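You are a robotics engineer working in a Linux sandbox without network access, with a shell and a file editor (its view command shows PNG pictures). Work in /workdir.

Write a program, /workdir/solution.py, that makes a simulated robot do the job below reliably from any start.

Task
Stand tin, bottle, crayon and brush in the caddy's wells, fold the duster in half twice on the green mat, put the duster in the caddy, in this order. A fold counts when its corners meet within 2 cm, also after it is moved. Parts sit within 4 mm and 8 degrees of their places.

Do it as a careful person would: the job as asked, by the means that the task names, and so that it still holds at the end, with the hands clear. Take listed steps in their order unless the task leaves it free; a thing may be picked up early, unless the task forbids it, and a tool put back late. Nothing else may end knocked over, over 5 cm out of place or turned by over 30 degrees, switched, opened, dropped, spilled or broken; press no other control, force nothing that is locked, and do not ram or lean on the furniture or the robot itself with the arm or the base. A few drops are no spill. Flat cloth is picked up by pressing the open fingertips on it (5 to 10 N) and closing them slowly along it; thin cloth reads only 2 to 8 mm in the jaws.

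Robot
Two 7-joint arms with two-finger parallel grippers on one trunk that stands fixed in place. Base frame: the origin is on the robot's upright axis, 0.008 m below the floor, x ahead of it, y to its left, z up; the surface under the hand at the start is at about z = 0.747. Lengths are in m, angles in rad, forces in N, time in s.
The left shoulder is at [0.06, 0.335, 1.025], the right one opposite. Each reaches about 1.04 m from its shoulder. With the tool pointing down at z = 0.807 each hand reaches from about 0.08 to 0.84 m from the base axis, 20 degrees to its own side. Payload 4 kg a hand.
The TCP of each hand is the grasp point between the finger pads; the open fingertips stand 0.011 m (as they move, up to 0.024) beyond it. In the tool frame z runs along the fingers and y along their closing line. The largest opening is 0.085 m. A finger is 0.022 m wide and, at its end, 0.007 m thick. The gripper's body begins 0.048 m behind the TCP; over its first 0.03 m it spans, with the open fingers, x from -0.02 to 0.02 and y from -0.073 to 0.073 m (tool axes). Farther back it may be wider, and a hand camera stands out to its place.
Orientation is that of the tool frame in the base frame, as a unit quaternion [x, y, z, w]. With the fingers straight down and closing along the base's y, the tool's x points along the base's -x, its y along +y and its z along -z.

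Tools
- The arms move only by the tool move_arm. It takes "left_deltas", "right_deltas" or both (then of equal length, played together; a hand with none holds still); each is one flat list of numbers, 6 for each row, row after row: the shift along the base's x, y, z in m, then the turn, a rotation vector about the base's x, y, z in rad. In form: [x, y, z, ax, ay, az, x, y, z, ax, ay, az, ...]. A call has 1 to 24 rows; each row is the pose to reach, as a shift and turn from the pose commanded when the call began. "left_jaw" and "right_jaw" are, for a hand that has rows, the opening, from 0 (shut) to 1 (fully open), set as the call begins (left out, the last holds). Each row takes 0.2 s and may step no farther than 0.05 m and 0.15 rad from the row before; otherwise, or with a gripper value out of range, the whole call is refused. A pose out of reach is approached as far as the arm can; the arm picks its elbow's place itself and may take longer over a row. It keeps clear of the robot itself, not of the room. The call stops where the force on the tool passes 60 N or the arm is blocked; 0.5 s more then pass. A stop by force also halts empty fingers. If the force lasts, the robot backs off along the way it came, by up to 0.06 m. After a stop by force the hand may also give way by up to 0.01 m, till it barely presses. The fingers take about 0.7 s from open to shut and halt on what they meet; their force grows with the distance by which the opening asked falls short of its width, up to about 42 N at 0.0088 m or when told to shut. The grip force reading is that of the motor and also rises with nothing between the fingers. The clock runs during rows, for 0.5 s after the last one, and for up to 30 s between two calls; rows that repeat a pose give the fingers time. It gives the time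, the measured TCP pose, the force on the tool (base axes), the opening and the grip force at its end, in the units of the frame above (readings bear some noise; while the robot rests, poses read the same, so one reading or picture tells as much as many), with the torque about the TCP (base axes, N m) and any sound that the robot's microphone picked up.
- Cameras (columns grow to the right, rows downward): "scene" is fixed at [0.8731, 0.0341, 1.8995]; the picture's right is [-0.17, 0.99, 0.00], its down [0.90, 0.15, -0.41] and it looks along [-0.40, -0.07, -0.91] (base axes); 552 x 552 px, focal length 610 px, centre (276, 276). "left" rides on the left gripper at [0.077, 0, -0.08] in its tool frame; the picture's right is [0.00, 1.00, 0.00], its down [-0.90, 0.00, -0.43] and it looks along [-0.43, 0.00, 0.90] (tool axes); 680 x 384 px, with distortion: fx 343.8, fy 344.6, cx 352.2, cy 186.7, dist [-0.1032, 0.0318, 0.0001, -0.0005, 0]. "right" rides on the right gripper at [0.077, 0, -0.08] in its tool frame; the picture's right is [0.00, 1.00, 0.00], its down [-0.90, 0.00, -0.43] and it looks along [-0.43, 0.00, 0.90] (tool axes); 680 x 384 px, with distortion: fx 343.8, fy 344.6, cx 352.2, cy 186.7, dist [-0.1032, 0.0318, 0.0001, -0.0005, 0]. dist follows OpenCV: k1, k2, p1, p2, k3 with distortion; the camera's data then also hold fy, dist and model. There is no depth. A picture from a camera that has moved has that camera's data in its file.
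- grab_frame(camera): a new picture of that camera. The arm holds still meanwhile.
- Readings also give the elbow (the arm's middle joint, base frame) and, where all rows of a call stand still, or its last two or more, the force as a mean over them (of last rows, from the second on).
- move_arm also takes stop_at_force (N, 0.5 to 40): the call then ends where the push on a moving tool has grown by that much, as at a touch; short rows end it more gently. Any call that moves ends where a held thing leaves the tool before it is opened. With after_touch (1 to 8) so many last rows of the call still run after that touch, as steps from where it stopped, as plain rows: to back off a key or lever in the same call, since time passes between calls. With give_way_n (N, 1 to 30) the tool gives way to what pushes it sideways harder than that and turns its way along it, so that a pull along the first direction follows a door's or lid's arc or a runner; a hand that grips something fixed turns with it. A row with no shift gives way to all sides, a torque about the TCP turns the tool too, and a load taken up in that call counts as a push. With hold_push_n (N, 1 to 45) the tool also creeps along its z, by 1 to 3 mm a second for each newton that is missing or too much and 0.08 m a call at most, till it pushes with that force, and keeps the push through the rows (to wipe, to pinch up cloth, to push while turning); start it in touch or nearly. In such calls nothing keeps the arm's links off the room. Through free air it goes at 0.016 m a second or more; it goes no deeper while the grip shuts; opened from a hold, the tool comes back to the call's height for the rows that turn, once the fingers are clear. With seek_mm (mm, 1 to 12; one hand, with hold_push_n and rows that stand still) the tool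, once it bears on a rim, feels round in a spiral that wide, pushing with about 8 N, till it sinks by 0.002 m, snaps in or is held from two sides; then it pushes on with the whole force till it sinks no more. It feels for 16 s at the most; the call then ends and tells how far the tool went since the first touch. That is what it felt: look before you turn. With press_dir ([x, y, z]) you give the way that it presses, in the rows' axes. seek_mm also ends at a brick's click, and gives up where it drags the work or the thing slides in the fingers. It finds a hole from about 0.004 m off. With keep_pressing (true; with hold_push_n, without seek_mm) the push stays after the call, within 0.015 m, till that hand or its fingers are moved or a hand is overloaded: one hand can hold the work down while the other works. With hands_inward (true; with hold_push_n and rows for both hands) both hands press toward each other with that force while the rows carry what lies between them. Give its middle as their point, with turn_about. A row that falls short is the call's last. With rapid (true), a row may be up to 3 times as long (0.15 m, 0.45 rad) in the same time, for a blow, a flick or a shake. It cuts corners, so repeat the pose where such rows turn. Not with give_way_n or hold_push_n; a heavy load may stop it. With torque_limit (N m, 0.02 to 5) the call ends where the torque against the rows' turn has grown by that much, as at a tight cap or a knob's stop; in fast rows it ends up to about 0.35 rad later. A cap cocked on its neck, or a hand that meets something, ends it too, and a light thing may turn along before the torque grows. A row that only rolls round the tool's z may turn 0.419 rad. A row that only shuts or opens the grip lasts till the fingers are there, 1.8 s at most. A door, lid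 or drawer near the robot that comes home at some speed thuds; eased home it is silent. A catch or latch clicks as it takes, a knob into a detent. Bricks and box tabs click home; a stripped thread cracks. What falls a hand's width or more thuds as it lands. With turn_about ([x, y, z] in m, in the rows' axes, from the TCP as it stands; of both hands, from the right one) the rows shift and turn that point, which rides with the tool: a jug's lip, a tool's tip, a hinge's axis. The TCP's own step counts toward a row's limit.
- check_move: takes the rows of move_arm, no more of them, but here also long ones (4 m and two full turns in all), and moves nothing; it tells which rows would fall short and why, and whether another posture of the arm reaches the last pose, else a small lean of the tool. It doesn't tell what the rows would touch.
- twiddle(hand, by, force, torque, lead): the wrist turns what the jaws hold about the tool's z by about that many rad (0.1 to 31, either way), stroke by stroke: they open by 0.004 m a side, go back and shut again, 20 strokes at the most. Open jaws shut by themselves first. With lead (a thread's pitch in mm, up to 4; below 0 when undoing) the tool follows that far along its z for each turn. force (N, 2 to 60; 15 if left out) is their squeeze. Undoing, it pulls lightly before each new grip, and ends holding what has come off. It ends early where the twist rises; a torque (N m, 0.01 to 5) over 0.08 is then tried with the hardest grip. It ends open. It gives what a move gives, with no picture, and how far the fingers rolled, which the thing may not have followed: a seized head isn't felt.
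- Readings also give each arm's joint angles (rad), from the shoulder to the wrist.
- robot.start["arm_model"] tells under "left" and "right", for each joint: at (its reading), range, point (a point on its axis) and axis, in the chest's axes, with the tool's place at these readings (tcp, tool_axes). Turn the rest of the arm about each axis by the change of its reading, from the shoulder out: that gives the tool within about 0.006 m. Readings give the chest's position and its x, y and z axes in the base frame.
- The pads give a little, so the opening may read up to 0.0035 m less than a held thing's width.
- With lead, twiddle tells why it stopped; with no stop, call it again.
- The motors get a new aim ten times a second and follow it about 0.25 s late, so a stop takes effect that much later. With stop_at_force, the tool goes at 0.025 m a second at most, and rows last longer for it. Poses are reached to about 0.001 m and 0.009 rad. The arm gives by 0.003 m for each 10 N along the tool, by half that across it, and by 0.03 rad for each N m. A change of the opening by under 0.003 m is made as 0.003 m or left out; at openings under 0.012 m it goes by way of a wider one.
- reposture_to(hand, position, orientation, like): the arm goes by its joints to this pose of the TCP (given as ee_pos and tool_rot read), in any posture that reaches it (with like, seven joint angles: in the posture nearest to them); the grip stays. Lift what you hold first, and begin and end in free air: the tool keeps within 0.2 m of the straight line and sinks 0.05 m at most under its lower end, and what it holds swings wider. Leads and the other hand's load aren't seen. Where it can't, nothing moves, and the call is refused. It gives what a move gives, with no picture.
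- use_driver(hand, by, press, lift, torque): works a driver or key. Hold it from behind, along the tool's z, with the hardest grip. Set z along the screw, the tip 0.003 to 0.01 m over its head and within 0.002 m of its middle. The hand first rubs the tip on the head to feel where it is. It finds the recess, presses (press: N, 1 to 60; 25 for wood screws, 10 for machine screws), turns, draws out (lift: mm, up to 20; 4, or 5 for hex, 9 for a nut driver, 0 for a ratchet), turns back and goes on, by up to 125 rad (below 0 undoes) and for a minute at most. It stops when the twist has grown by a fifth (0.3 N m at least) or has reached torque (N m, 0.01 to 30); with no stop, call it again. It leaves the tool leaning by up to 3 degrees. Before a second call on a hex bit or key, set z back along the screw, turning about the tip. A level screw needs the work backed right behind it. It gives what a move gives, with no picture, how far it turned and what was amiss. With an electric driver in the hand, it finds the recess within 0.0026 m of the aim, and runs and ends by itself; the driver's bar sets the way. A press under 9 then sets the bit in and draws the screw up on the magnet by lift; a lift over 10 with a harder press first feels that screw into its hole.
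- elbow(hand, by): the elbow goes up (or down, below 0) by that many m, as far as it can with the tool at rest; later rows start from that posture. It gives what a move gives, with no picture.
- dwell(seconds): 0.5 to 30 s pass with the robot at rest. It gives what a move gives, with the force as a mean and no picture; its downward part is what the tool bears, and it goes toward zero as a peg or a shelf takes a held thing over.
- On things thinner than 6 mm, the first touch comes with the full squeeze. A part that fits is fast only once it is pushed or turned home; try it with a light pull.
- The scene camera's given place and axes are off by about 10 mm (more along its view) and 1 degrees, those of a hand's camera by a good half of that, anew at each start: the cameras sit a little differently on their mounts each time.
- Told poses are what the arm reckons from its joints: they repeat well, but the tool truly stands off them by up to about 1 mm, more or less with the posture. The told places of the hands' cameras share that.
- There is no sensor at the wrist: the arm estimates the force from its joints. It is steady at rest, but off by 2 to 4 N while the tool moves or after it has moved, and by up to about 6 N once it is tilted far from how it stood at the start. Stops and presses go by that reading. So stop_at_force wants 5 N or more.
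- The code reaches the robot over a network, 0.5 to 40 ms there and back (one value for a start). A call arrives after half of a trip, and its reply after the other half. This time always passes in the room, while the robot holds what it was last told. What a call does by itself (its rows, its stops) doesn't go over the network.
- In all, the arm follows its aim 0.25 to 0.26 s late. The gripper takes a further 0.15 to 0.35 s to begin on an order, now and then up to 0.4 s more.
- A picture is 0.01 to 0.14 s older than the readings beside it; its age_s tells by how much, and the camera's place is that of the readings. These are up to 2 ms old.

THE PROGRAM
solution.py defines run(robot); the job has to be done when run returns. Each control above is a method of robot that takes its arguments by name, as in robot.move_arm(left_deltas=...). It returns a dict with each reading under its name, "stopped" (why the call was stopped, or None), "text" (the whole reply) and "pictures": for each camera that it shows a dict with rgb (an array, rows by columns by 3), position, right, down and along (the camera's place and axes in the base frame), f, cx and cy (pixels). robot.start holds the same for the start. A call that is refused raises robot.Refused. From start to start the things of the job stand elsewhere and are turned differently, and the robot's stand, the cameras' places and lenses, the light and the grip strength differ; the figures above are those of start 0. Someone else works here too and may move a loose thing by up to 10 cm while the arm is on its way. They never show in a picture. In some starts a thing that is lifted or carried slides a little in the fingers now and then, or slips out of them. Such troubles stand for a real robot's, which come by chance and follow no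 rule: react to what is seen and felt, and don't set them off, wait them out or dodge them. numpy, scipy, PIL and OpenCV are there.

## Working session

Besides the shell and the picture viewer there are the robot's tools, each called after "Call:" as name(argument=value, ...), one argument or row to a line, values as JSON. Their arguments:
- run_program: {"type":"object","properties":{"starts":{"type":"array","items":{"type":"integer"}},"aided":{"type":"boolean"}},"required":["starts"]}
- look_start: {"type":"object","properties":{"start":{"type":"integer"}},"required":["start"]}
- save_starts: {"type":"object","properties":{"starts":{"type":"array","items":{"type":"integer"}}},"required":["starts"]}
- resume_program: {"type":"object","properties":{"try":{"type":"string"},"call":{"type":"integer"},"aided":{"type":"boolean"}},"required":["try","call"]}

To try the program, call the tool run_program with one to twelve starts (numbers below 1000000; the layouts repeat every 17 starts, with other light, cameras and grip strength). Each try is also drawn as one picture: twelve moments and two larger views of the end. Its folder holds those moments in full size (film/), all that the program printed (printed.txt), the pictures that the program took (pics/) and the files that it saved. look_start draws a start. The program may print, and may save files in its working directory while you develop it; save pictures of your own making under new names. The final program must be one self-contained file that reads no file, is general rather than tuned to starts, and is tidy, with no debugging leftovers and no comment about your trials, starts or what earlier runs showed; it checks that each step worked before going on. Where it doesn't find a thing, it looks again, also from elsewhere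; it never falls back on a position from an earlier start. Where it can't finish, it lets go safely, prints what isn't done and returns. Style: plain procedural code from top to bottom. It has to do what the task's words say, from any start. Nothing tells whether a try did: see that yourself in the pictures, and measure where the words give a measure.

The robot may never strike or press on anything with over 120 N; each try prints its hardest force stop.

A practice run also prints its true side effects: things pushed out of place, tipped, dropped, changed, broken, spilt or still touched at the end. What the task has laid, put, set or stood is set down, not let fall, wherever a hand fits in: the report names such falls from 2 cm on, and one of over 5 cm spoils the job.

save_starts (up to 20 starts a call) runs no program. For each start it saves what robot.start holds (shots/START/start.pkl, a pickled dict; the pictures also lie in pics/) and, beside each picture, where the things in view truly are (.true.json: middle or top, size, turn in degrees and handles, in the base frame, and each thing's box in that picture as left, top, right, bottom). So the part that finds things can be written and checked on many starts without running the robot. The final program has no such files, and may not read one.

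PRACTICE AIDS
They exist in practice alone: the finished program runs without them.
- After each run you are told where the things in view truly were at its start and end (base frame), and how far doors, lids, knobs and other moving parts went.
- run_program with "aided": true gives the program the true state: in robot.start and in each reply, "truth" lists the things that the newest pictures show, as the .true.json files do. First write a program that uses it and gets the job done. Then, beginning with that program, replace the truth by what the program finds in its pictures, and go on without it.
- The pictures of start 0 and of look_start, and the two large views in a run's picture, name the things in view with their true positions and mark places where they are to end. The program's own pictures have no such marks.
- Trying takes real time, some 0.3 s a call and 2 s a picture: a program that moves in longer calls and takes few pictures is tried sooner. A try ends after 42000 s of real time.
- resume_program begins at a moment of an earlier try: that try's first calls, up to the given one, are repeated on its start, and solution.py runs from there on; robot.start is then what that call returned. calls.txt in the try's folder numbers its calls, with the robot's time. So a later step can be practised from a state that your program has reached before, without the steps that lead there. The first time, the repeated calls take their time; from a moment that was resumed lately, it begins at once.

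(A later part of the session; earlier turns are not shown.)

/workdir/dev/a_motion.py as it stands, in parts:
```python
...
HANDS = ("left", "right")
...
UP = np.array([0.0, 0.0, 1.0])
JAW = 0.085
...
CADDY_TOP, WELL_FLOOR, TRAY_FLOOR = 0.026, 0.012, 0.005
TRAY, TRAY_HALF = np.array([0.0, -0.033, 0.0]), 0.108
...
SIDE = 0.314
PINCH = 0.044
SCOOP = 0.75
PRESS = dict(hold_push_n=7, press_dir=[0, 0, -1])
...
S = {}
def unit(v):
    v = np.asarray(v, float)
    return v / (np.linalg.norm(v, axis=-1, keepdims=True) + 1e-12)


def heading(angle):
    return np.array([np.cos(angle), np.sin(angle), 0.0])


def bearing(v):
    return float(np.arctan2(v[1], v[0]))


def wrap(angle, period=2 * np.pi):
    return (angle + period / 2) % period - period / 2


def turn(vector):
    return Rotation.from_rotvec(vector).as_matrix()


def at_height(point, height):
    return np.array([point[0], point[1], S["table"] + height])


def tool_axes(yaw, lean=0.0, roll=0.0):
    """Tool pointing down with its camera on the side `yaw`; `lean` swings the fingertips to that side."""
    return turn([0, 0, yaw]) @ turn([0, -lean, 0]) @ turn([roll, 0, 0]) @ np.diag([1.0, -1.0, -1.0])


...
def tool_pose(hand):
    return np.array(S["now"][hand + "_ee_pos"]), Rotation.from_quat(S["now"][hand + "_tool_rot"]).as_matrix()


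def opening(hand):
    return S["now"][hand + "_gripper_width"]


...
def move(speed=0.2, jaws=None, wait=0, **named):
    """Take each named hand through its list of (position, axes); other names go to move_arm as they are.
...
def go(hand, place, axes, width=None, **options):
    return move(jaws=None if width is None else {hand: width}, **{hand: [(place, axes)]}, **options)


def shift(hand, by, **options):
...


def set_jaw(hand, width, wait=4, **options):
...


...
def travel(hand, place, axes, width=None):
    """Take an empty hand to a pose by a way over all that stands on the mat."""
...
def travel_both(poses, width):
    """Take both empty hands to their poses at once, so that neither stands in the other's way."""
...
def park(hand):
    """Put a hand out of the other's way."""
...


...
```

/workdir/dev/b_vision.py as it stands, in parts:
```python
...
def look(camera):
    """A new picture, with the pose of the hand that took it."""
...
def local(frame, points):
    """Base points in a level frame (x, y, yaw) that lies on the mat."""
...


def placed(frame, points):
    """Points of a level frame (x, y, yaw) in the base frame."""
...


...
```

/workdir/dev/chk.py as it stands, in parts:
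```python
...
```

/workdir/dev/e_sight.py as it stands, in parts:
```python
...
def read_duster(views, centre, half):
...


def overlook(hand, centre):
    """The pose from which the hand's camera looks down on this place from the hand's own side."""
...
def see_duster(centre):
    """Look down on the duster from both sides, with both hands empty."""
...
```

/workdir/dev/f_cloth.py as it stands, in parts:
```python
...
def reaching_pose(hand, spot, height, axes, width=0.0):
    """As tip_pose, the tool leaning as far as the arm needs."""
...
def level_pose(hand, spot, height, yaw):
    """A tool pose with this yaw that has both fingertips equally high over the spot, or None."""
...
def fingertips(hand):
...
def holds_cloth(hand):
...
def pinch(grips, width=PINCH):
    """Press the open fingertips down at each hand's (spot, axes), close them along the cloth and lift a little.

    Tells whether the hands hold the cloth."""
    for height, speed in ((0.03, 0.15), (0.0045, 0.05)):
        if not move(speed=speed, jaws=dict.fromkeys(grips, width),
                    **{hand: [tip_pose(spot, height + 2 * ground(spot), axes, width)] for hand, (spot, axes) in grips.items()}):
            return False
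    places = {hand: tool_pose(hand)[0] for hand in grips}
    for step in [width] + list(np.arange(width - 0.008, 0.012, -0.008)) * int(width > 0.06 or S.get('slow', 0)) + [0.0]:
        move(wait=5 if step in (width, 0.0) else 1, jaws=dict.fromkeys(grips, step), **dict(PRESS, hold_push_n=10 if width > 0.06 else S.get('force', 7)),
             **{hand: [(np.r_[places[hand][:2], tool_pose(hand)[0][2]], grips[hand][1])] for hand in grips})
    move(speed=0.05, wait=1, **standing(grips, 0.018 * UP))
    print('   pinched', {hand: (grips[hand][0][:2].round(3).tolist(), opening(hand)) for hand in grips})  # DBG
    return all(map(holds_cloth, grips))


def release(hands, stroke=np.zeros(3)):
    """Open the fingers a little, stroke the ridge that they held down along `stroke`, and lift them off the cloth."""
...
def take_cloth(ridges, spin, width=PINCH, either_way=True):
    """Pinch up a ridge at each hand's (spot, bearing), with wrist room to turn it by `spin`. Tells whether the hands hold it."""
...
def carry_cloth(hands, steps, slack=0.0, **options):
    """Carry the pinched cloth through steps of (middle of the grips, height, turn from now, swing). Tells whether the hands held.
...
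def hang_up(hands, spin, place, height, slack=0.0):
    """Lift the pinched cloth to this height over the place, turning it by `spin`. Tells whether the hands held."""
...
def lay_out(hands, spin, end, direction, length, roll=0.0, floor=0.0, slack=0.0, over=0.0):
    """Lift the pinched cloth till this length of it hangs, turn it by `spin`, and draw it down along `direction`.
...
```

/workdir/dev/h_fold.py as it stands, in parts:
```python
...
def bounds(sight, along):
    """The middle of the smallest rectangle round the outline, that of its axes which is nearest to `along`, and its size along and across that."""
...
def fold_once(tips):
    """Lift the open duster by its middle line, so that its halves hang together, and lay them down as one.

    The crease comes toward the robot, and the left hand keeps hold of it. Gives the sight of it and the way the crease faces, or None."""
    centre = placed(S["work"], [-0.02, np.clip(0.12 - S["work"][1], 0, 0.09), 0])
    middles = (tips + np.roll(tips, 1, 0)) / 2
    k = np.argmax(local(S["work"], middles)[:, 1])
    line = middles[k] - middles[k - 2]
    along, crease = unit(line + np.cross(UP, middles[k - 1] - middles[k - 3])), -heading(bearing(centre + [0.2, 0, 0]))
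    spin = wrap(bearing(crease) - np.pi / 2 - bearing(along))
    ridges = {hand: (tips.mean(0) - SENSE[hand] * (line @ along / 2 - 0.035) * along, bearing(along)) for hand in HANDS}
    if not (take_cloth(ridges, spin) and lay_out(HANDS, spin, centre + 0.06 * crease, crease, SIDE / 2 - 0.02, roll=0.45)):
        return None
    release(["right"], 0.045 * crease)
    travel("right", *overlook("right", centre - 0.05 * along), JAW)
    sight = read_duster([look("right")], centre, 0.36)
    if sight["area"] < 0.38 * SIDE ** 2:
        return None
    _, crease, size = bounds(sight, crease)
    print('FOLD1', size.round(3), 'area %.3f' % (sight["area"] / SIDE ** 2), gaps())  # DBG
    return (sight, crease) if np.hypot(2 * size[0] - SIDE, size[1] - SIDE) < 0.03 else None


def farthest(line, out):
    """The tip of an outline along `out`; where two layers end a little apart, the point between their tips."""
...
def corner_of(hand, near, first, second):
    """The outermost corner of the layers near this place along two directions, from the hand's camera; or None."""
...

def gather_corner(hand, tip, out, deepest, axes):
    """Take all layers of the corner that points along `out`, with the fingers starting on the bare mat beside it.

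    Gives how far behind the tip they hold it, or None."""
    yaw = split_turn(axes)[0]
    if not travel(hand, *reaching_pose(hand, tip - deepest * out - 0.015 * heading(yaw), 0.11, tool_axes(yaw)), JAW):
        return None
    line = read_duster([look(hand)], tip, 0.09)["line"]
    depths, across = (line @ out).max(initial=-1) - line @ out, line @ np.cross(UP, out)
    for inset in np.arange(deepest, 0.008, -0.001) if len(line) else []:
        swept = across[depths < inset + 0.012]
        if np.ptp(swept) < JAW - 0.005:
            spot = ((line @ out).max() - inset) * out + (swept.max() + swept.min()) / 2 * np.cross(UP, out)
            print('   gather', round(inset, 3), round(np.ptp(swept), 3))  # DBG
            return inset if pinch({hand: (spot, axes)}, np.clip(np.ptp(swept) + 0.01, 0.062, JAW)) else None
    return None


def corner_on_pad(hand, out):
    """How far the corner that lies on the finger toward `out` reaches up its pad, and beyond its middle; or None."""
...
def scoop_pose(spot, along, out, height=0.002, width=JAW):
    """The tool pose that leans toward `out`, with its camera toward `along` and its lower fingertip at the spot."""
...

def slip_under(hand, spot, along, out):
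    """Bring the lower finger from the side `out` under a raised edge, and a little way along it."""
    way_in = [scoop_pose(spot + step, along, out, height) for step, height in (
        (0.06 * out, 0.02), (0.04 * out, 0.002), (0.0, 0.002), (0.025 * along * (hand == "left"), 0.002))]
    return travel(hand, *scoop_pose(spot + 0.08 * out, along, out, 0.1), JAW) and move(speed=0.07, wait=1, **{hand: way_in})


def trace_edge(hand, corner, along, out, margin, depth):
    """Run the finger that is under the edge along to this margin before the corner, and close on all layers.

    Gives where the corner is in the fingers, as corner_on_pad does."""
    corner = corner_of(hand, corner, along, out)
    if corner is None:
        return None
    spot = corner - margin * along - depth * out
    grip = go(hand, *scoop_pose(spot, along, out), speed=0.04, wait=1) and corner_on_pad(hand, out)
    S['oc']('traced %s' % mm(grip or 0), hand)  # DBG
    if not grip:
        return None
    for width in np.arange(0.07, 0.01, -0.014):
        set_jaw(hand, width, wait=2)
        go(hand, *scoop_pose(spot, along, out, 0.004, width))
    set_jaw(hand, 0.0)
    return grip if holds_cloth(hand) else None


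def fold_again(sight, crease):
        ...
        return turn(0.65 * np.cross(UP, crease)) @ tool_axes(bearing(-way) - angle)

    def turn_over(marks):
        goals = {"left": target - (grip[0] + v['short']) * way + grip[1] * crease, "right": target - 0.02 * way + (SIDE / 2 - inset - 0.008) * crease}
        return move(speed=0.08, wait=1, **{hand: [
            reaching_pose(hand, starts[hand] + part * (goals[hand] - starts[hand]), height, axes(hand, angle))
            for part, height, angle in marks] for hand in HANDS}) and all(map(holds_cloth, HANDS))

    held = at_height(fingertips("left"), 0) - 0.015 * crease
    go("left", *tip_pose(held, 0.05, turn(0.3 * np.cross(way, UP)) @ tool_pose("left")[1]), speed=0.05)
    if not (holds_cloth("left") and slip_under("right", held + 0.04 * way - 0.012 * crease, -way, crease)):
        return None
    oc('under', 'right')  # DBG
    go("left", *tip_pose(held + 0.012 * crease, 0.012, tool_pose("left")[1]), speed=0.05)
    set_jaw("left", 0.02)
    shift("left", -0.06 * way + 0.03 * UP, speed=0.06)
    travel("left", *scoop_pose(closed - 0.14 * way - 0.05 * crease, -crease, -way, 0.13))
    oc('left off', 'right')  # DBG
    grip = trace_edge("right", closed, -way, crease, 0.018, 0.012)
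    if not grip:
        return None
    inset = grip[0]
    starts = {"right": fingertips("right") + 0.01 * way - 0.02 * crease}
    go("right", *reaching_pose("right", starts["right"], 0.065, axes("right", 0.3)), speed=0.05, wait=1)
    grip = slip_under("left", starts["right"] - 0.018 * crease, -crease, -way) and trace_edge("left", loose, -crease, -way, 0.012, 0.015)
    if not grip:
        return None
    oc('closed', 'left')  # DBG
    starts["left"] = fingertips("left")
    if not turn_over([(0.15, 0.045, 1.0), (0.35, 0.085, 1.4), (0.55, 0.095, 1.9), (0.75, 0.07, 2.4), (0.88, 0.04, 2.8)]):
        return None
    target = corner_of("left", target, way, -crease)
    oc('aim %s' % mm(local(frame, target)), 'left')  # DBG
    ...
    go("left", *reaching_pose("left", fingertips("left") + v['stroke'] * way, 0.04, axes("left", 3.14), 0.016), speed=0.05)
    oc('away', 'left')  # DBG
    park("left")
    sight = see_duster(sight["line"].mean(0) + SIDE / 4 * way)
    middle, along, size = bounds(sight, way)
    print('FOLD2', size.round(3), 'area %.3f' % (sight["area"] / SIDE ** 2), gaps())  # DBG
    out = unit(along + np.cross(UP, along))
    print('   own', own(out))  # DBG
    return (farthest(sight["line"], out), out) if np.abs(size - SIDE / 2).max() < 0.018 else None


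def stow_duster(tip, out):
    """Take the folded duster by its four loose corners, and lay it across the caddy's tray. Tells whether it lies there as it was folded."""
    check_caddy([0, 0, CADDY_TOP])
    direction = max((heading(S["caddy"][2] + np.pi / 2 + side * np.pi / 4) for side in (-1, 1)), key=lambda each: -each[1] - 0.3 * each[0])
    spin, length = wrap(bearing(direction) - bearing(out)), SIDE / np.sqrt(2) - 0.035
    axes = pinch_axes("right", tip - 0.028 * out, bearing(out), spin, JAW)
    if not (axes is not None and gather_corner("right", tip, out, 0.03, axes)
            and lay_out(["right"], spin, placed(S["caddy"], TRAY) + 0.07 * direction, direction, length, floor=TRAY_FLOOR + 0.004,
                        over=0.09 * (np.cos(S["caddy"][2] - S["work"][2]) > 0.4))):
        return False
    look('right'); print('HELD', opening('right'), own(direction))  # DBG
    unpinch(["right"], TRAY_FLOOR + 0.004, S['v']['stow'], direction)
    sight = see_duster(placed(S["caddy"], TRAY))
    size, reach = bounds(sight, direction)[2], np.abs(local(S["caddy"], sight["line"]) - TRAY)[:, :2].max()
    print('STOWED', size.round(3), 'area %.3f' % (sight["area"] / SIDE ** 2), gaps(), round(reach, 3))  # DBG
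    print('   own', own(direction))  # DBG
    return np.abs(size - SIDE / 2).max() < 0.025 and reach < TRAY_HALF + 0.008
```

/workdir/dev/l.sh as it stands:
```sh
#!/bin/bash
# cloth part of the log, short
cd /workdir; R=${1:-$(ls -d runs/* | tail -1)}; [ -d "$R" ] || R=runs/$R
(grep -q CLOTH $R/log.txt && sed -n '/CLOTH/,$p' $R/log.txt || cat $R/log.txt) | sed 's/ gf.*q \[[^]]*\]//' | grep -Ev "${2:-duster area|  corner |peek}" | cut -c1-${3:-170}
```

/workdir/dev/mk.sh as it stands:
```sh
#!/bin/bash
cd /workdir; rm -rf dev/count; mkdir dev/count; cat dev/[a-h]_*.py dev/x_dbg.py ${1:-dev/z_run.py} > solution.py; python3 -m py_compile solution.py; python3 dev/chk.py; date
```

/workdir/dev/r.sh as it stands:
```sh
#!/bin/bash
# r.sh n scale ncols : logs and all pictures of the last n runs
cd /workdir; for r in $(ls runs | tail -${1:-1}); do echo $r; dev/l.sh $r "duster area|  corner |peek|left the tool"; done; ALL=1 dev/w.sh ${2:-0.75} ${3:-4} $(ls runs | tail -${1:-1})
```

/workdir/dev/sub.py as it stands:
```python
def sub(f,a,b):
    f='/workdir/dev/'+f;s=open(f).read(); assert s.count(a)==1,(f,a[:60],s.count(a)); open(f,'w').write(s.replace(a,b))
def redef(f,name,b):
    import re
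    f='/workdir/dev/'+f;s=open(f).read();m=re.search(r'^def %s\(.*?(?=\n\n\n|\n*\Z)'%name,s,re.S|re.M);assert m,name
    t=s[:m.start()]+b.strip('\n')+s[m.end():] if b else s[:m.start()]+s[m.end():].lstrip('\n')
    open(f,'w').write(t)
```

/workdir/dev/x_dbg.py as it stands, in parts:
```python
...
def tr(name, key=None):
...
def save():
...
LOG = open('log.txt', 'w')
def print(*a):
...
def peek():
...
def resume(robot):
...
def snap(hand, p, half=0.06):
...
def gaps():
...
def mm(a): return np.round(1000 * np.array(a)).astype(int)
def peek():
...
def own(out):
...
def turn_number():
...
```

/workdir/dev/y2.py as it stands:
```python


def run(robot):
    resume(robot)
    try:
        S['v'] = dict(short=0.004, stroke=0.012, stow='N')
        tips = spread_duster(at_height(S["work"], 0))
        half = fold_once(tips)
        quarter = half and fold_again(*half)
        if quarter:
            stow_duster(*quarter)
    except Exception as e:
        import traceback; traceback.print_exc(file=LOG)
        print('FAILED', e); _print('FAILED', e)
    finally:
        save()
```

Call:
resume_program(
  try="031_start2",
  call=194,
  aided=true,
)

```text
start 2: the program ran to its end; ended at 392 s after 23 calls; force stops 0; side effects: none; picture: runs/067_start2/film.png
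truly, at the start (base frame, m): caddy middle [0.625, -0.274, 0.75], turned -80.0 degrees; wax tin middle [0.49, -0.112, 0.752], turned 163.0 degrees; oil bottle middle [0.617, -0.022, 0.777], turned 168.0 degrees; filler crayon middle [0.589, -0.128, 0.77], turned 173.0 degrees; buffing brush middle [0.561, 0.058, 0.754], turned 101.0 degrees; duster middle [0.52, 0.252, 0.756], its own corners [[0.632, 0.278, 0.738], [0.528, 0.262, 0.738], [0.391, 0.161, 0.738], [0.537, 0.309, 0.74]], 26% lying open; green mat top [0.706, 0.01, 0.737], turned 99.0 degrees; caddy top [0.592, -0.279, 0.742], turned 100.0 degrees; drawer pull middle [0.526, -0.569, 0.758], turned -81.0 degrees; short divider middle [0.719, -0.509, 0.753], turned -81.0 degrees
truly, at the end (base frame, m): caddy middle [0.625, -0.274, 0.75], turned -80.0 degrees; wax tin middle [0.725, -0.176, 0.764], turned 146.0 degrees; oil bottle middle [0.735, -0.236, 0.789], turned -166.0 degrees; filler crayon middle [0.744, -0.289, 0.782], turned 51.0 degrees; buffing brush middle [0.753, -0.344, 0.766], turned 10.0 degrees; duster middle [0.534, 0.118, 0.74], its own corners [[0.582, 0.29, 0.738], [0.578, 0.281, 0.738], [0.627, -0.03, 0.739], [0.632, -0.022, 0.738]], 49% lying open; green mat top [0.706, 0.01, 0.737], turned 99.0 degrees; caddy top [0.593, -0.28, 0.742], turned 100.0 degrees; scrap tray middle [0.419, 0.462, 0.748], turned -81.0 degrees
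```

Call:
resume_program(
  try="031_start2",
  call=194,
  aided=true,
)

```text
start 2: the program ran to its end; ended at 388 s after 20 calls; force stops 0; side effects: none; picture: runs/068_start2/film.png
truly, at the start (base frame, m): caddy middle [0.625, -0.274, 0.75], turned -80.0 degrees; wax tin middle [0.49, -0.112, 0.752], turned 163.0 degrees; oil bottle middle [0.617, -0.022, 0.777], turned 168.0 degrees; filler crayon middle [0.589, -0.128, 0.77], turned 173.0 degrees; buffing brush middle [0.561, 0.058, 0.754], turned 101.0 degrees; duster middle [0.52, 0.252, 0.756], its own corners [[0.632, 0.278, 0.738], [0.528, 0.262, 0.738], [0.391, 0.161, 0.738], [0.537, 0.309, 0.74]], 26% lying open; green mat top [0.706, 0.01, 0.737], turned 99.0 degrees; caddy top [0.592, -0.279, 0.742], turned 100.0 degrees; drawer pull middle [0.526, -0.569, 0.758], turned -81.0 degrees; short divider middle [0.719, -0.509, 0.753], turned -81.0 degrees
truly, at the end (base frame, m): caddy middle [0.625, -0.274, 0.75], turned -80.0 degrees; wax tin middle [0.725, -0.176, 0.764], turned 146.0 degrees; oil bottle middle [0.735, -0.236, 0.789], turned -166.0 degrees; filler crayon middle [0.744, -0.289, 0.782], turned 51.0 degrees; buffing brush middle [0.753, -0.344, 0.766], turned 10.0 degrees; duster middle [0.537, 0.118, 0.739], its own corners [[0.588, 0.287, 0.739], [0.585, 0.284, 0.738], [0.633, -0.027, 0.738], [0.634, -0.026, 0.738]], 50% lying open; green mat top [0.706, 0.01, 0.737], turned 99.0 degrees; caddy top [0.593, -0.28, 0.742], turned 100.0 degrees; scrap tray middle [0.419, 0.462, 0.748], turned -81.0 degrees
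```

Call:
resume_program(
  try="031_start2",
  call=194,
  aided=true,
)

```text
start 2: the program ran to its end; ended at 391 s after 22 calls; force stops 0; side effects: none; picture: runs/069_start2/film.png
truly, at the start (base frame, m): caddy middle [0.625, -0.274, 0.75], turned -80.0 degrees; wax tin middle [0.49, -0.112, 0.752], turned 163.0 degrees; oil bottle middle [0.617, -0.022, 0.777], turned 168.0 degrees; filler crayon middle [0.589, -0.128, 0.77], turned 173.0 degrees; buffing brush middle [0.561, 0.058, 0.754], turned 101.0 degrees; duster middle [0.52, 0.252, 0.756], its own corners [[0.632, 0.278, 0.738], [0.528, 0.262, 0.738], [0.391, 0.161, 0.738], [0.537, 0.309, 0.74]], 26% lying open; green mat top [0.706, 0.01, 0.737], turned 99.0 degrees; caddy top [0.592, -0.279, 0.742], turned 100.0 degrees; drawer pull middle [0.526, -0.569, 0.758], turned -81.0 degrees; short divider middle [0.719, -0.509, 0.753], turned -81.0 degrees
truly, at the end (base frame, m): caddy middle [0.625, -0.274, 0.75], turned -80.0 degrees; wax tin middle [0.725, -0.176, 0.764], turned 146.0 degrees; oil bottle middle [0.735, -0.236, 0.789], turned -166.0 degrees; filler crayon middle [0.744, -0.289, 0.782], turned 51.0 degrees; buffing brush middle [0.753, -0.344, 0.766], turned 10.0 degrees; duster middle [0.536, 0.118, 0.739], its own corners [[0.587, 0.286, 0.739], [0.584, 0.284, 0.738], [0.633, -0.026, 0.738], [0.634, -0.026, 0.738]], 49% lying open; green mat top [0.706, 0.01, 0.737], turned 99.0 degrees; caddy top [0.593, -0.28, 0.742], turned 100.0 degrees; scrap tray middle [0.419, 0.462, 0.748], turned -81.0 degrees
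```

```bash
cd /workdir; dev/r.sh 4 0.7 5 | grep -v -e ROUND -e "pinched {"
```

```text
066_start2
  2 0.044 0 7 [[160, 158, 1], [-153, 157, 5], [-158, -155, 9], [156, -156, 1]]
  4 pinched [[130, 170, 1], [-136, 159, 5], [-136, -155, 8], [141, -143, 1]] [0.0021, 0.0021]
  5 hung [[-3, 168, 27], [-17, 146, 22], [-18, -158, 24], [-12, -141, 23]] [0.0021, 0.0021]
  6 laid [[135, 171, 1], [132, 160, 1], [139, -155, 1], [141, -147, 1]] [0.0021, 0.0021]
  8 released [[181, 170, 1], [178, 160, 1], [184, -155, 1], [186, -147, 1]] [0.0159, 0.0159]
067_start2
  2 0.044 1 7 [[160, 158, 1], [-153, 157, 5], [-158, -155, 9], [156, -156, 1]]
  4 pinched [[130, 164, 1], [-137, 158, 4], [-139, -158, 8], [139, -149, 1]] [0.0021, 0.0021]
  5 hung [[3, 163, 27], [-17, 142, 23], [-12, -161, 24], [-6, -146, 23]] [0.0021, 0.0021]
  6 laid [[137, 164, 1], [131, 156, 1], [134, -160, 2], [140, -153, 1]] [0.0021, 0.0021]
  8 released [[182, 166, 1], [177, 157, 1], [178, -158, 2], [184, -150, 1]] [0.0159, 0.0159]
068_start2
  2 0.034 0 7 [[160, 158, 1], [-154, 157, 5], [-158, -155, 9], [157, -156, 1]]
  4 pinched [[139, 161, 1], [-139, 158, 5], [-139, -156, 8], [140, -155, 1]] [0.0021, 0.0021]
  5 hung [[2, 158, 19], [-5, 155, 20], [1, -156, 23], [6, -147, 24]] [0.0021, 0.0021]
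  6 laid [[142, 160, 2], [139, 158, 1], [138, -157, 1], [140, -156, 1]] [0.0021, 0.0021]
  8 released [[187, 160, 2], [184, 158, 1], [184, -157, 1], [185, -156, 1]] [0.0159, 0.0159]
069_start2
  2 0.034 1 7 [[160, 158, 1], [-153, 157, 5], [-158, -155, 9], [156, -156, 1]]
  4 pinched [[140, 160, 1], [-138, 159, 4], [-140, -156, 8], [140, -156, 1]] [0.0021, 0.0021]
  5 hung [[-3, 158, 19], [-8, 155, 20], [-2, -156, 22], [3, -147, 24]] [0.0021, 0.0021]
  6 laid [[141, 161, 2], [137, 158, 1], [139, -156, 1], [140, -156, 1]] [0.0021, 0.0021]
  8 released [[186, 160, 2], [182, 159, 1], [184, -155, 1], [185, -155, 1]] [0.0159, 0.0159]
```

View /workdir/dev/t.png

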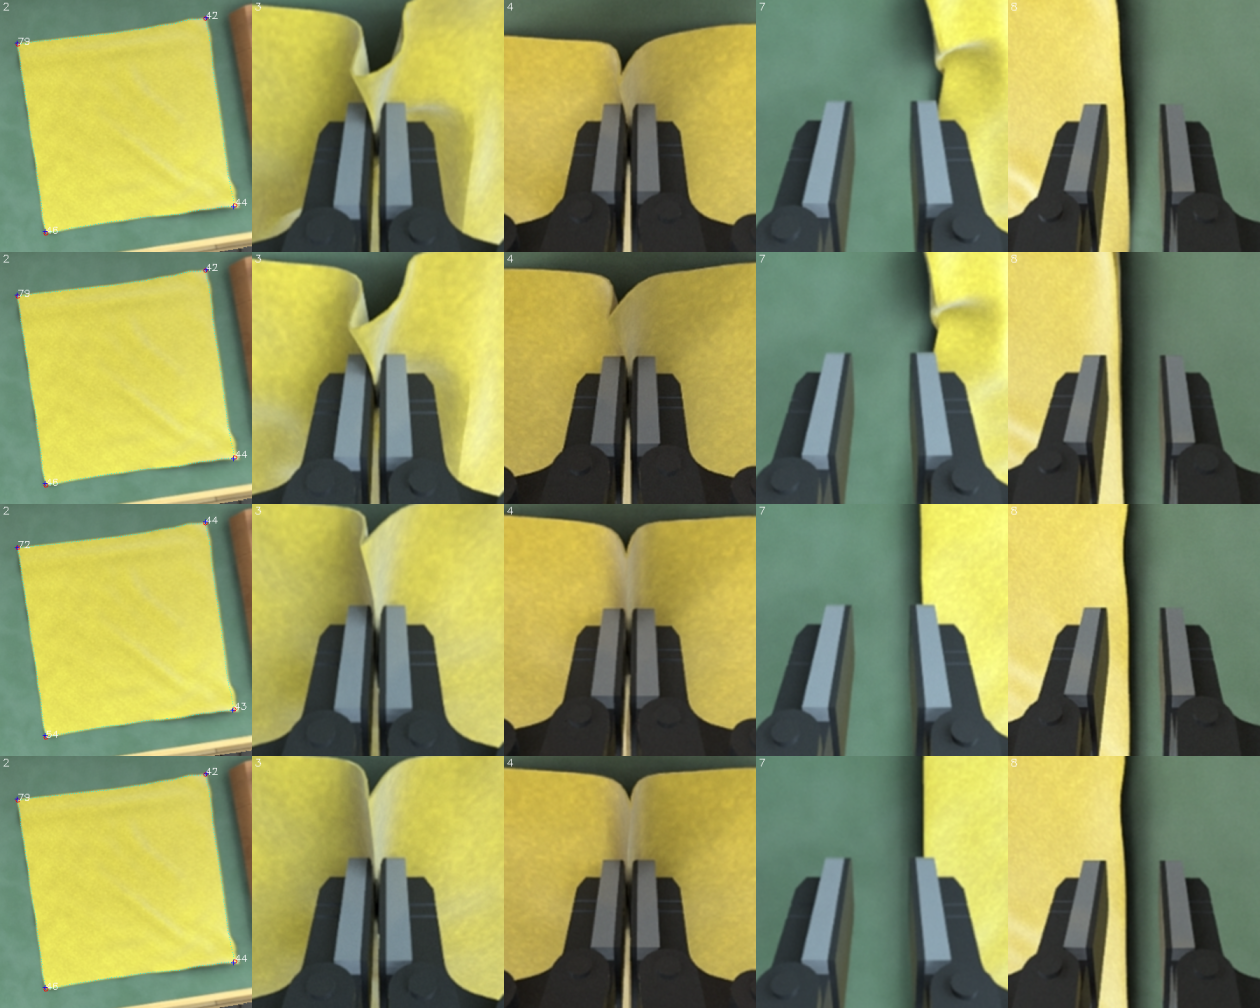

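```bash
cd /workdir/dev; cat > /tmp/p.py <<'E'
import sys; sys.path.insert(0,'/workdir/dev')
from sub import *
sub('f_cloth.py',"* int(width > 0.06 or S.get('slow', 0)) +","+")
sub('f_cloth.py',"10 if width > 0.06 else S.get('force', 7))","10 if width > 0.06 else 7)")
sub('a_motion.py','PINCH = 0.044\n','PINCH = 0.034\n')
sub('h_fold.py','take_cloth(ridges, spin) and lay_out(HANDS, spin, centre + 0.06 * crease','take_cloth(ridges, spin, either_way=False) and lay_out(HANDS, spin, centre + 0.06 * crease')
sub('h_fold.py','''    release(["right"], 0.045 * crease)
    travel("right", *overlook("right", centre - 0.05 * along), JAW)
    sight = read_duster([look("right")], centre, 0.36)''','''    release(["left"], 0.045 * crease)
    travel("left", *overlook("left", centre), JAW)
    sight = read_duster([look("left")], centre, 0.36)''')
sub('h_fold.py','and the left hand keeps','and the right hand keeps')
redef('h_fold.py','slip_under','''
def scoop_jaws(hand, spot, along, out, width):
    """Bring the jaws to this opening in steps, the lower finger staying at the spot."""
    for step in np.linspace(opening(hand), width, int(abs(width - opening(hand)) / 0.015) + 2)[1:]:
        if step > opening(hand):
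            go(hand, *scoop_pose(spot, along, out, 0.004, step))
        set_jaw(hand, step, wait=2 if step else 4)
        go(hand, *scoop_pose(spot, along, out, 0.004, step))
''')
redef('h_fold.py','trace_edge','''
def trace_crease(corner, along, out):
    """Let the crease run through the right hand's opened fingers up to this corner, and close on it there."""
    spot = corner - 0.016 * out - 0.018 * along
    held = at_height(fingertips("right"), 0)
    scoop_jaws("right", held, along, out, 0.028)
    go("right", *scoop_pose((held + spot) / 2, along, out, width=0.028), speed=0.06, wait=1); S['oc']('crease', "right")  # DBG
    if not go("right", *scoop_pose(spot - 0.05 * along, along, out, width=0.028), speed=0.06, wait=1):
        return False
    corner = corner_of("right", corner, along, out)
    if corner is None:
        return False
    spot += ((corner - spot) @ along - 0.018) * along
    go("right", *scoop_pose(spot, along, out, width=0.028), speed=0.04, wait=1)
    S['oc']('crease', "right")  # DBG
    scoop_jaws("right", spot, along, out, 0.0)
    return holds_cloth("right")


def trace_hem(spot, corner, along, out):
    """Slip a finger of the left hand under the hem where it is raised, run it along to the corner, and close on both layers.

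    Gives where the corner is in the fingers, as corner_on_pad does."""
    way_in = [scoop_pose(spot + step, along, out, height) for step, height in (
        (0.08 * out, 0.1), (0.06 * out, 0.02), (0.04 * out, 0.002), (0.0, 0.002), (0.025 * along, 0.002))]
    if not (travel("left", *way_in[0], JAW) and move(speed=0.07, wait=1, left=way_in[1:])):
        return None
    corner = corner_of("left", corner, along, out)
    if corner is None:
        return None
    spot = corner - 0.012 * along - 0.015 * out
    grip = go("left", *scoop_pose(spot, along, out), speed=0.04, wait=1) and corner_on_pad("left", out)
    S['oc']('traced %s' % mm(grip or 0), "left")  # DBG
    if grip:
        scoop_jaws("left", spot, along, out, 0.0)
    return grip if holds_cloth("left") else None
''')
s=open('/workdir/dev/h_fold.py').read()
a=s.index('''    held = at_height(fingertips("left"), 0) - 0.015'''); b=s.index('''    starts = {"right": fingertips("right")''')
s=s[:a]+'''    travel("left", *scoop_pose(closed - 0.14 * way - 0.08 * crease, -crease, -way, 0.15))
    if not trace_crease(closed, -way, crease):
        return None
'''+s[b:]
s=s.replace("(SIDE / 2 - inset - 0.008) * crease","(SIDE / 2 - 0.028) * crease").replace('''slip_under("left", starts["right"] - 0.018 * crease, -crease, -way) and trace_edge("left", loose, -crease, -way, 0.012, 0.015)''','''trace_hem(starts["right"] - 0.018 * crease, loose, -crease, -way)''')
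open('/workdir/dev/h_fold.py','w').write(s)
E
python3 /tmp/p.py; ./mk.sh dev/y2.py
```

```text
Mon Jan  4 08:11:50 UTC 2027
```

Call:
resume_program(
  try="031_start2",
  call=194,
  aided=true,
)

```text
start 2: the program ran to its end; ended at 527 s after 106 calls; force stops 0; side effects: none; picture: runs/070_start2/film.png
truly, at the start (base frame, m): caddy middle [0.625, -0.274, 0.75], turned -80.0 degrees; wax tin middle [0.49, -0.112, 0.752], turned 163.0 degrees; oil bottle middle [0.617, -0.022, 0.777], turned 168.0 degrees; filler crayon middle [0.589, -0.128, 0.77], turned 173.0 degrees; buffing brush middle [0.561, 0.058, 0.754], turned 101.0 degrees; duster middle [0.52, 0.252, 0.756], its own corners [[0.632, 0.278, 0.738], [0.528, 0.262, 0.738], [0.391, 0.161, 0.738], [0.537, 0.309, 0.74]], 26% lying open; green mat top [0.706, 0.01, 0.737], turned 99.0 degrees; caddy top [0.592, -0.279, 0.742], turned 100.0 degrees; drawer pull middle [0.526, -0.569, 0.758], turned -81.0 degrees; short divider middle [0.719, -0.509, 0.753], turned -81.0 degrees
truly, at the end (base frame, m): caddy middle [0.625, -0.274, 0.75], turned -80.0 degrees; wax tin middle [0.725, -0.176, 0.764], turned 146.0 degrees; oil bottle middle [0.735, -0.236, 0.789], turned -166.0 degrees; filler crayon middle [0.744, -0.289, 0.782], turned 51.0 degrees; buffing brush middle [0.753, -0.344, 0.766], turned 10.0 degrees; duster middle [0.58, -0.285, 0.756], its own corners [[0.671, -0.335, 0.764], [0.669, -0.33, 0.768], [0.656, -0.347, 0.746], [0.669, -0.335, 0.749]], 22% lying open; green mat top [0.706, 0.01, 0.737], turned 99.0 degrees; caddy top [0.593, -0.28, 0.742], turned 100.0 degrees; short divider middle [0.719, -0.509, 0.753], turned -81.0 degrees; drawer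 pull middle [0.526, -0.569, 0.758], turned -81.0 degrees; long divider middle [0.604, -0.583, 0.753], turned -81.0 degrees; short divider middle [0.726, -0.551, 0.753], turned -81.0 degrees; drawer side middle [0.732, -0.593, 0.765], turned -81.0 degrees; drawer pull middle [0.535, -0.628, 0.758], turned -81.0 degrees; drawer side middle [0.739, -0.638, 0.765], turned -81.0 degrees
```

```bash
cd /workdir; dev/r.sh 1 0.75 5
```

```text
070_start2
  2 ROUND 0 364.4 area 0.98 1111 h [ 0  6  4 -1] depth [2 4 2 5] [312 315 314 311] [445 441]
  2    pinched {'left': ([0.55, 0.153], 0.0024), 'right': ([0.585, -0.088], 0.0021)}
  3 FOLD1 [0.16  0.321] area 0.489 gaps [4, 3, 315, 315, 317, 314] z [2. 1. 1. 1.]
  4    crease [[-314, 6, 2], [-313, 3, 1], [2, 2, 1], [1, 5, 1]] [0.0852, 0.0279] [-411  -70  174]
  6    crease [[-314, 6, 2], [-313, 3, 1], [2, 2, 1], [1, 5, 1]] [0.0852, 0.0279] [-411  -70  174]
  9    traced [16 16] [[-312, 1, 19], [-310, -1, 16], [-3, 1, 1], [-4, 4, 1]] [0.0852, 0.0021] [-264  -15   26]
 10    closed [[-313, -2, 20], [-311, -5, 17], [-3, 1, 1], [-4, 4, 1]] [0.0021, 0.0021] [-303  -14    8]
 12    aim [-3  3  0] [[-48, -4, 57], [-49, -7, 56], [-5, 1, 1], [-8, 4, 1]] [0.0021, 0.0021] [-53 -16  44]
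 13    down [[-18, -2, 24], [-19, -5, 22], [-3, 2, 1], [-3, 3, 1]] [0.0024, 0.0021] [-23 -13   9]
 14    right off [[-19, -3, 24], [-19, -5, 22], [-3, 2, 1], [-3, 3, 1]] [0.0024, 0.0159] [-23 -13   9]
 15    away [[-5, 0, 7], [-11, -1, 8], [-3, 2, 1], [-4, 5, 1]] [0.0144, 0.0852] [-11 -13  46]
 15   !reposture 474.9 right [0.5686, -0.0972, 1.1264] F [-0.9, -2.6, 0.3] w 0.0849 
 17 FOLD2 [0.158 0.163] area 0.251 gaps [6, 3, 11, 7, 6, 11] z [7. 8. 1. 1.]
 17    own [[-1, -2, 7], [-5, 2, 8], [2, -2, 1], [4, 1, 1]]
 19    gather 0.027 0.08
 19    pinched {'right': ([0.61, -0.005], 0.0048)}
 20 HELD 0.0048 [[1, -2, 58], [-11, 1, 60], [7, -2, 43], [4, 2, 40]]
 22 STOWED [0.145 0.162] area 0.197 gaps [6, 17, 30, 15, 26, 19] z [27. 31.  9. 12.] 0.107
 22    own [[3, 4, 27], [-2, 7, 31], [-2, -14, 9], [1, 3, 12]]
```

View /workdir/dev/t.png

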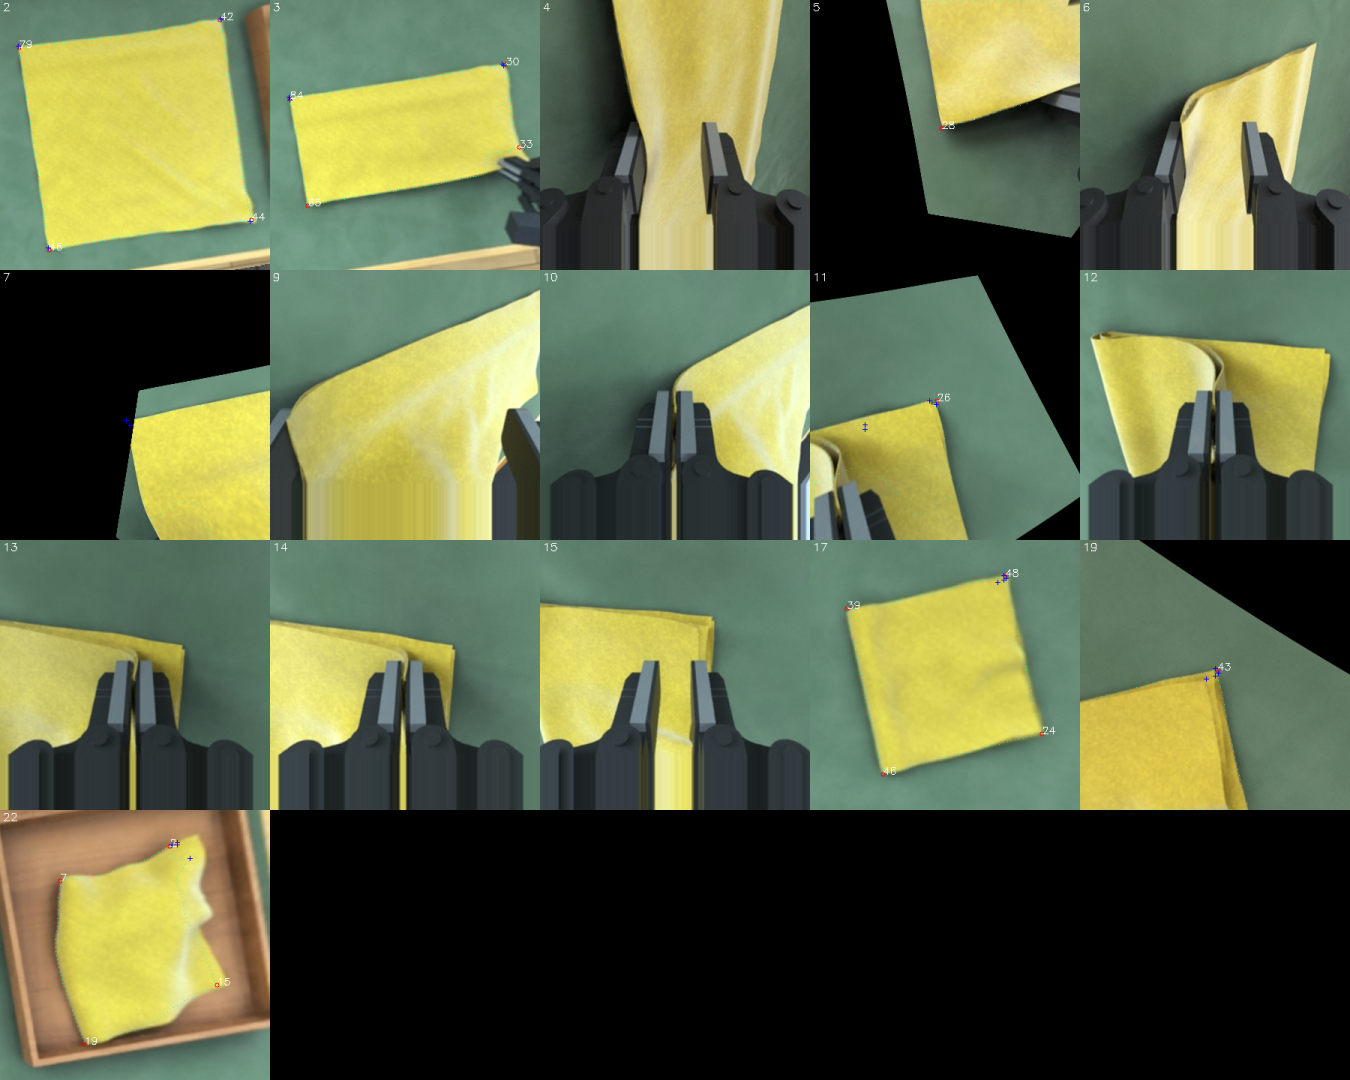

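```bash
cd /workdir/dev; grep -n -A22 "^def obstacles" c_things.py d_stand.py | cut -d- -f3- | head -40; grep -h -A14 "^def clearance" c_things.py d_stand.py; grep -h -A22 "^def check_caddy" d_stand.py;  grep -h -A8 "^def ground" *.py; grep grab ../runs/070_start2/calls.txt | tail -8 | cut -c1-30
```

```text
d_stand.py:96:def obstacles(name):
    """Points on the other things, the caddy and the duster."""
    points = [body(THINGS[other], pose) for other, pose in S["poses"].items() if other != name and pose is not None]
    caddy = [outline(*CADDY_HALF, 0, z, 0.008)[0] for z in (0.01, CADDY_TOP - 0.002)]
    caddy += [[[x, y, CADDY_TOP - 0.002] for x in np.linspace(-0.11, 0.11, 23) for y in (0.078, 0.1, 0.125)]]
    return np.vstack(points + [placed(S["caddy"], np.vstack(caddy)), S["heap"]])


def clearance(place, axes, width, points):
    """How far the gripper and its camera stay from these points."""
    tip, inner = tip_reach(width), width / 2
    own = (points - place) @ axes
    own[:, 1] = np.abs(own[:, 1])
    boxes = np.array([[[-0.011, inner - 0.008, tip - 0.016], [0.011, inner + 0.010, tip]],
                      [[-0.012, inner - 0.008, tip - 0.036], [0.012, inner + 0.018, tip - 0.016]],
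                      [[-0.02, 0.0, -0.08], [0.02, max(inner + 0.034, 0.062), tip - 0.05]],
                      [[-0.02, inner, tip - 0.05], [0.02, inner + 0.034, tip - 0.036]],
                      [[-0.047, 0.0, -0.3], [0.047, 0.064, -0.07]],
                      [[0.04, 0.0, -0.18], [0.11, 0.04, -0.068]]])[:, :, None]
    return np.linalg.norm(np.maximum(np.maximum(boxes[:, 0] - own, own - boxes[:, 1]), 0), axis=-1).min()


def grips(thing, pose, lean):
def clearance(place, axes, width, points):
    """How far the gripper and its camera stay from these points."""
    tip, inner = tip_reach(width), width / 2
    own = (points - place) @ axes
    own[:, 1] = np.abs(own[:, 1])
    boxes = np.array([[[-0.011, inner - 0.008, tip - 0.016], [0.011, inner + 0.010, tip]],
                      [[-0.012, inner - 0.008, tip - 0.036], [0.012, inner + 0.018, tip - 0.016]],
                      [[-0.02, 0.0, -0.08], [0.02, max(inner + 0.034, 0.062), tip - 0.05]],
                      [[-0.02, inner, tip - 0.05], [0.02, inner + 0.034, tip - 0.036]],
                      [[-0.047, 0.0, -0.3], [0.047, 0.064, -0.07]],
                      [[0.04, 0.0, -0.18], [0.11, 0.04, -0.068]]])[:, :, None]
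    return np.linalg.norm(np.maximum(np.maximum(boxes[:, 0] - own, own - boxes[:, 1]), 0), axis=-1).min()


def grips(thing, pose, lean):
def check_caddy(target):
    """A close picture of this place on the caddy (in its own frame), which is looked for anew if it has moved."""
    park("left")
    for _ in range(3):
        view = look_from("right", placed(S["caddy"], target), 0.26, -0.6)
        frame, share = fit_caddy(view, S["caddy"], 14)
        if share > 0.55:
            S["caddy"] = frame
            return view
        locate_caddy([view])
    raise RuntimeError("the caddy was lost from sight")


def is_seated(view, name):
    """Whether the picture shows the thing standing on the floor of its well."""
    thing = dict(THINGS[name], sunk=CADDY_TOP - WELL_FLOOR)
    home = (well_place(name, WELL_FLOOR), turn([0, 0, S["caddy"][2] + np.pi / 2]))
    pose, share = fit_thing(view, thing, home, np.array([0.001, 0.001, 0.0003, 0.01, 0.01, 0.02]), reaches=(4, 2.5, 2.5))
    score = likeness(view, thing, pose[0][None], pose[1])[0][0]
    top = pose[0] + (shape(thing)[0][-1][0] * [0.6, 0.6, 1]) @ pose[1].T
    coloured = sample(colours(view)[thing["profile"][-1][2]], project(view, top)).mean()
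    print('   seated?', name, round(share, 2), round(score, 2), round(coloured, 2), (1000 * (pose[0] - home[0])).round(1), tr(name))  # DBG
    seated = share > 0.6 and score > 0.12 and coloured > 0.4 and np.linalg.norm(pose[0] - home[0]) < 0.0045 and pose[1][2, 2] > np.cos(0.14)
def ground(points):
    """The height over the mat of what a thing would rest on at these places."""
    inner = local(S["caddy"], points)
    on_caddy = (np.abs(inner[..., :2]) < CADDY_HALF).all(-1)
    return np.where((np.abs((inner - TRAY)[..., :2]) < TRAY_HALF).all(-1), TRAY_FLOOR, on_caddy * CADDY_TOP)


def search_thing(views, thing, centres, fallen=False):
    """The likeliest poses of the thing within 4 cm of these places, best first, as (score, pose)."""
264 461.7 s grab_frame
270 479.5 s grab_frame
271 479.5 s grab_frame
274 485.4 s grab_frame
276 487.7 s grab_frame
293 517.5 s grab_frame
299 526.8 s grab_frame
300 526.8 s grab_frame
```

```bash
cd /workdir/dev; cat > /tmp/p.py <<'E'
import sys; sys.path.insert(0,'/workdir/dev')
from sub import *
redef('h_fold.py','gather_corner','')
sub('h_fold.py','''    return (farthest(sight["line"], out), out) if np.abs''','''    return (sight, np.cross(along, UP)) if np.abs''')
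redef('h_fold.py','stow_duster','''
def take_folded(sight, crease):
    """Raise the folded duster's closed corner with the left hand, and take all layers of its creased side in the right."""
    way, v = np.cross(UP, crease), S['v']
    out = unit(crease - way)
    closed = farthest(sight["line"], out)
    frame = [*farthest(sight["line"], -out)[:2], bearing(way)]  # DBG
    def oc(tag, hand='scene'):  # DBG
        peek() if hand == 'scene' else snap(hand, fingertips(hand), 0.09)  # DBG
        print('  ', tag, mm(local(frame, tr('duster', 'own_corners'))).tolist(), [opening(h) for h in HANDS])  # DBG
    level = level_pose("left", closed - v['inset'] * out, 0.0, bearing(-out))
    if not level:
        return False
    travel_both({"left": reaching_pose("left", closed - v['inset'] * out, 0.11, level[1]),
                 "right": scoop_pose(closed + 0.22 * way + 0.05 * crease, way, crease, 0.12, 0.04)}, 0.04)
    if not pinch({"left": (closed - v['inset'] * out, level[1])}, v['width']):
        return False
    oc('gathered', 'left')  # DBG
    held = closed - 0.035 * out
    go("left", *reaching_pose("left", held, 0.05, turn(0.5 * np.cross(way, UP)) @ tool_axes(bearing(-out) + 0.5)), speed=0.05)
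    entry, spot = closed + 0.052 * way - 0.026 * crease, closed + 0.088 * way - 0.02 * crease
    way_in = [scoop_pose(entry + step, way, crease, height, 0.04) for step, height in (
        (0.05 * crease + 0.06 * way, 0.02), (0.04 * crease, 0.002), (0.0, 0.002))]
    if not (holds_cloth("left") and move(speed=0.08, wait=1, right=way_in)):
        return False
    oc('under', 'right')  # DBG
    go("right", *scoop_pose(spot, way, crease, width=0.04), speed=0.04)
    go("left", *reaching_pose("left", held + 0.015 * out, 0.012, tool_pose("left")[1]), speed=0.05)
    set_jaw("left", 0.03)
    shift("left", 0.04 * out + 0.04 * UP, speed=0.06)
    park("left")
    oc('left off', 'right')  # DBG
    scoop_jaws("right", spot, way, crease, 0.0)
    oc('closed', 'right')  # DBG
    return holds_cloth("right")


def stow_duster(sight, crease):
    """Lay the folded duster in the caddy's tray, drawing it in over the rim. Tells whether it lies there as it was folded."""
    if not take_folded(sight, crease):
        return False
    spot, length = at_height(fingertips("right"), 0), SIDE / 2 - 0.02
    if not carry_cloth(["right"], [(spot - back * crease, height, 0.0, roll * np.cross(UP, crease)) for back, height, roll in (
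            (0.03, 0.07, 0.4), (0.09, length, 0.1), (0.1, length + 0.05, 0.0))], speed=0.08, wait=2):
        return False
    peek(); print('HELD', opening('right'), own(crease))  # DBG
    tray = placed(S["caddy"], TRAY)
    direction = max((heading(S["caddy"][2] + half_turn) for half_turn in (0, np.pi)), key=lambda each: -each[1] - each[0])
    end = tray + (SIDE / 4 - 0.02) * direction
    drops = [(end - back * direction, TRAY_FLOOR + height, 0.0, roll * np.cross(UP, direction)) for back, height, roll in (
        (length + 0.08, length + 0.04, 0), (length + 0.08, length + 0.002, 0), (length + 0.02, length - 0.005, 0),
        (length / 2 + 0.02, length / 2 + 0.01, 0.2), (0.02, 0.035, 0.35), (0, 0.008, 0.35))]
    if not (hang_up(["right"], wrap(bearing(direction) - bearing(crease)), drops[0][0], length + 0.05) and carry_cloth(["right"], drops, speed=0.08, wait=1)):
        return False
    snap('right', fingertips('right'), 0.12); print('LAID', opening('right'), own(direction))  # DBG
    shift("right", 0.003 * UP, width=0.016, wait=4)
    shift("right", 0.012 * direction + 0.04 * UP, speed=0.05)
    sight = see_duster(tray)
    size, reach = bounds(sight, direction)[2], np.abs(local(S["caddy"], sight["line"]) - TRAY)[:, :2].max()
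    print('STOWED', size.round(3), 'area %.3f' % (sight["area"] / SIDE ** 2), gaps(), round(reach, 3))  # DBG
    print('   own', own(direction))  # DBG
    return np.abs(size - SIDE / 2).max() < 0.025 and reach < TRAY_HALF + 0.008
''')
E
python3 /tmp/p.py; cat > y8.py <<'E'


def run(robot):
    resume(robot)
    try:
        centre = at_height(S["work"], 0)
        sight = see_duster(centre)
        middle, crease, size = bounds(sight, -heading(bearing(centre + [0.2, 0, 0])))
        S['v'] = dict(short=0.0, stroke=0.012, inset=0.014, width=0.056)
        S['v'].update([dict(), dict()][turn_number()])
        stow_duster(sight, crease)
    except Exception as e:
        import traceback; traceback.print_exc(file=LOG)
    finally:
        save()
E
./mk.sh dev/y8.py
```

```text
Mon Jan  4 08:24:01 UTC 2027
```

Call:
resume_program(
  try="070_start2",
  call=271,
  aided=true,
)

```text
start 2: the program ran to its end; ended at 547 s after 43 calls; force stops 0; side effects: none; picture: runs/071_start2/film.png
truly, at the start (base frame, m): caddy middle [0.625, -0.274, 0.75], turned -80.0 degrees; wax tin middle [0.49, -0.112, 0.752], turned 163.0 degrees; oil bottle middle [0.617, -0.022, 0.777], turned 168.0 degrees; filler crayon middle [0.589, -0.128, 0.77], turned 173.0 degrees; buffing brush middle [0.561, 0.058, 0.754], turned 101.0 degrees; duster middle [0.52, 0.252, 0.756], its own corners [[0.632, 0.278, 0.738], [0.528, 0.262, 0.738], [0.391, 0.161, 0.738], [0.537, 0.309, 0.74]], 26% lying open; green mat top [0.706, 0.01, 0.737], turned 99.0 degrees; caddy top [0.592, -0.279, 0.742], turned 100.0 degrees; drawer pull middle [0.526, -0.569, 0.758], turned -81.0 degrees; short divider middle [0.719, -0.509, 0.753], turned -81.0 degrees
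truly, at the end (base frame, m): caddy middle [0.625, -0.274, 0.75], turned -80.0 degrees; wax tin middle [0.725, -0.176, 0.764], turned 146.0 degrees; oil bottle middle [0.735, -0.236, 0.789], turned -166.0 degrees; filler crayon middle [0.744, -0.289, 0.782], turned 51.0 degrees; buffing brush middle [0.753, -0.344, 0.766], turned 10.0 degrees; duster middle [0.539, -0.376, 0.757], its own corners [[0.532, -0.229, 0.743], [0.515, -0.232, 0.743], [0.647, -0.388, 0.763], [0.62, -0.365, 0.754]], 27% lying open; green mat top [0.706, 0.01, 0.737], turned 99.0 degrees; caddy top [0.593, -0.28, 0.742], turned 100.0 degrees; drawer pull middle [0.526, -0.569, 0.758], turned -81.0 degrees; drawer pull middle [0.535, -0.628, 0.758], turned -81.0 degrees; long divider middle [0.604, -0.583, 0.753], turned -81.0 degrees; drawer side middle [0.732, -0.593, 0.765], turned -81.0 degrees; short divider middle [0.719, -0.509, 0.753], turned -81.0 degrees; short divider middle [0.726, -0.551, 0.753], turned -81.0 degrees; drawer side middle [0.739, -0.638, 0.765], turned -81.0 degrees; drawer end middle [0.546, -0.839, 0.765], turned -81.0 degrees
```

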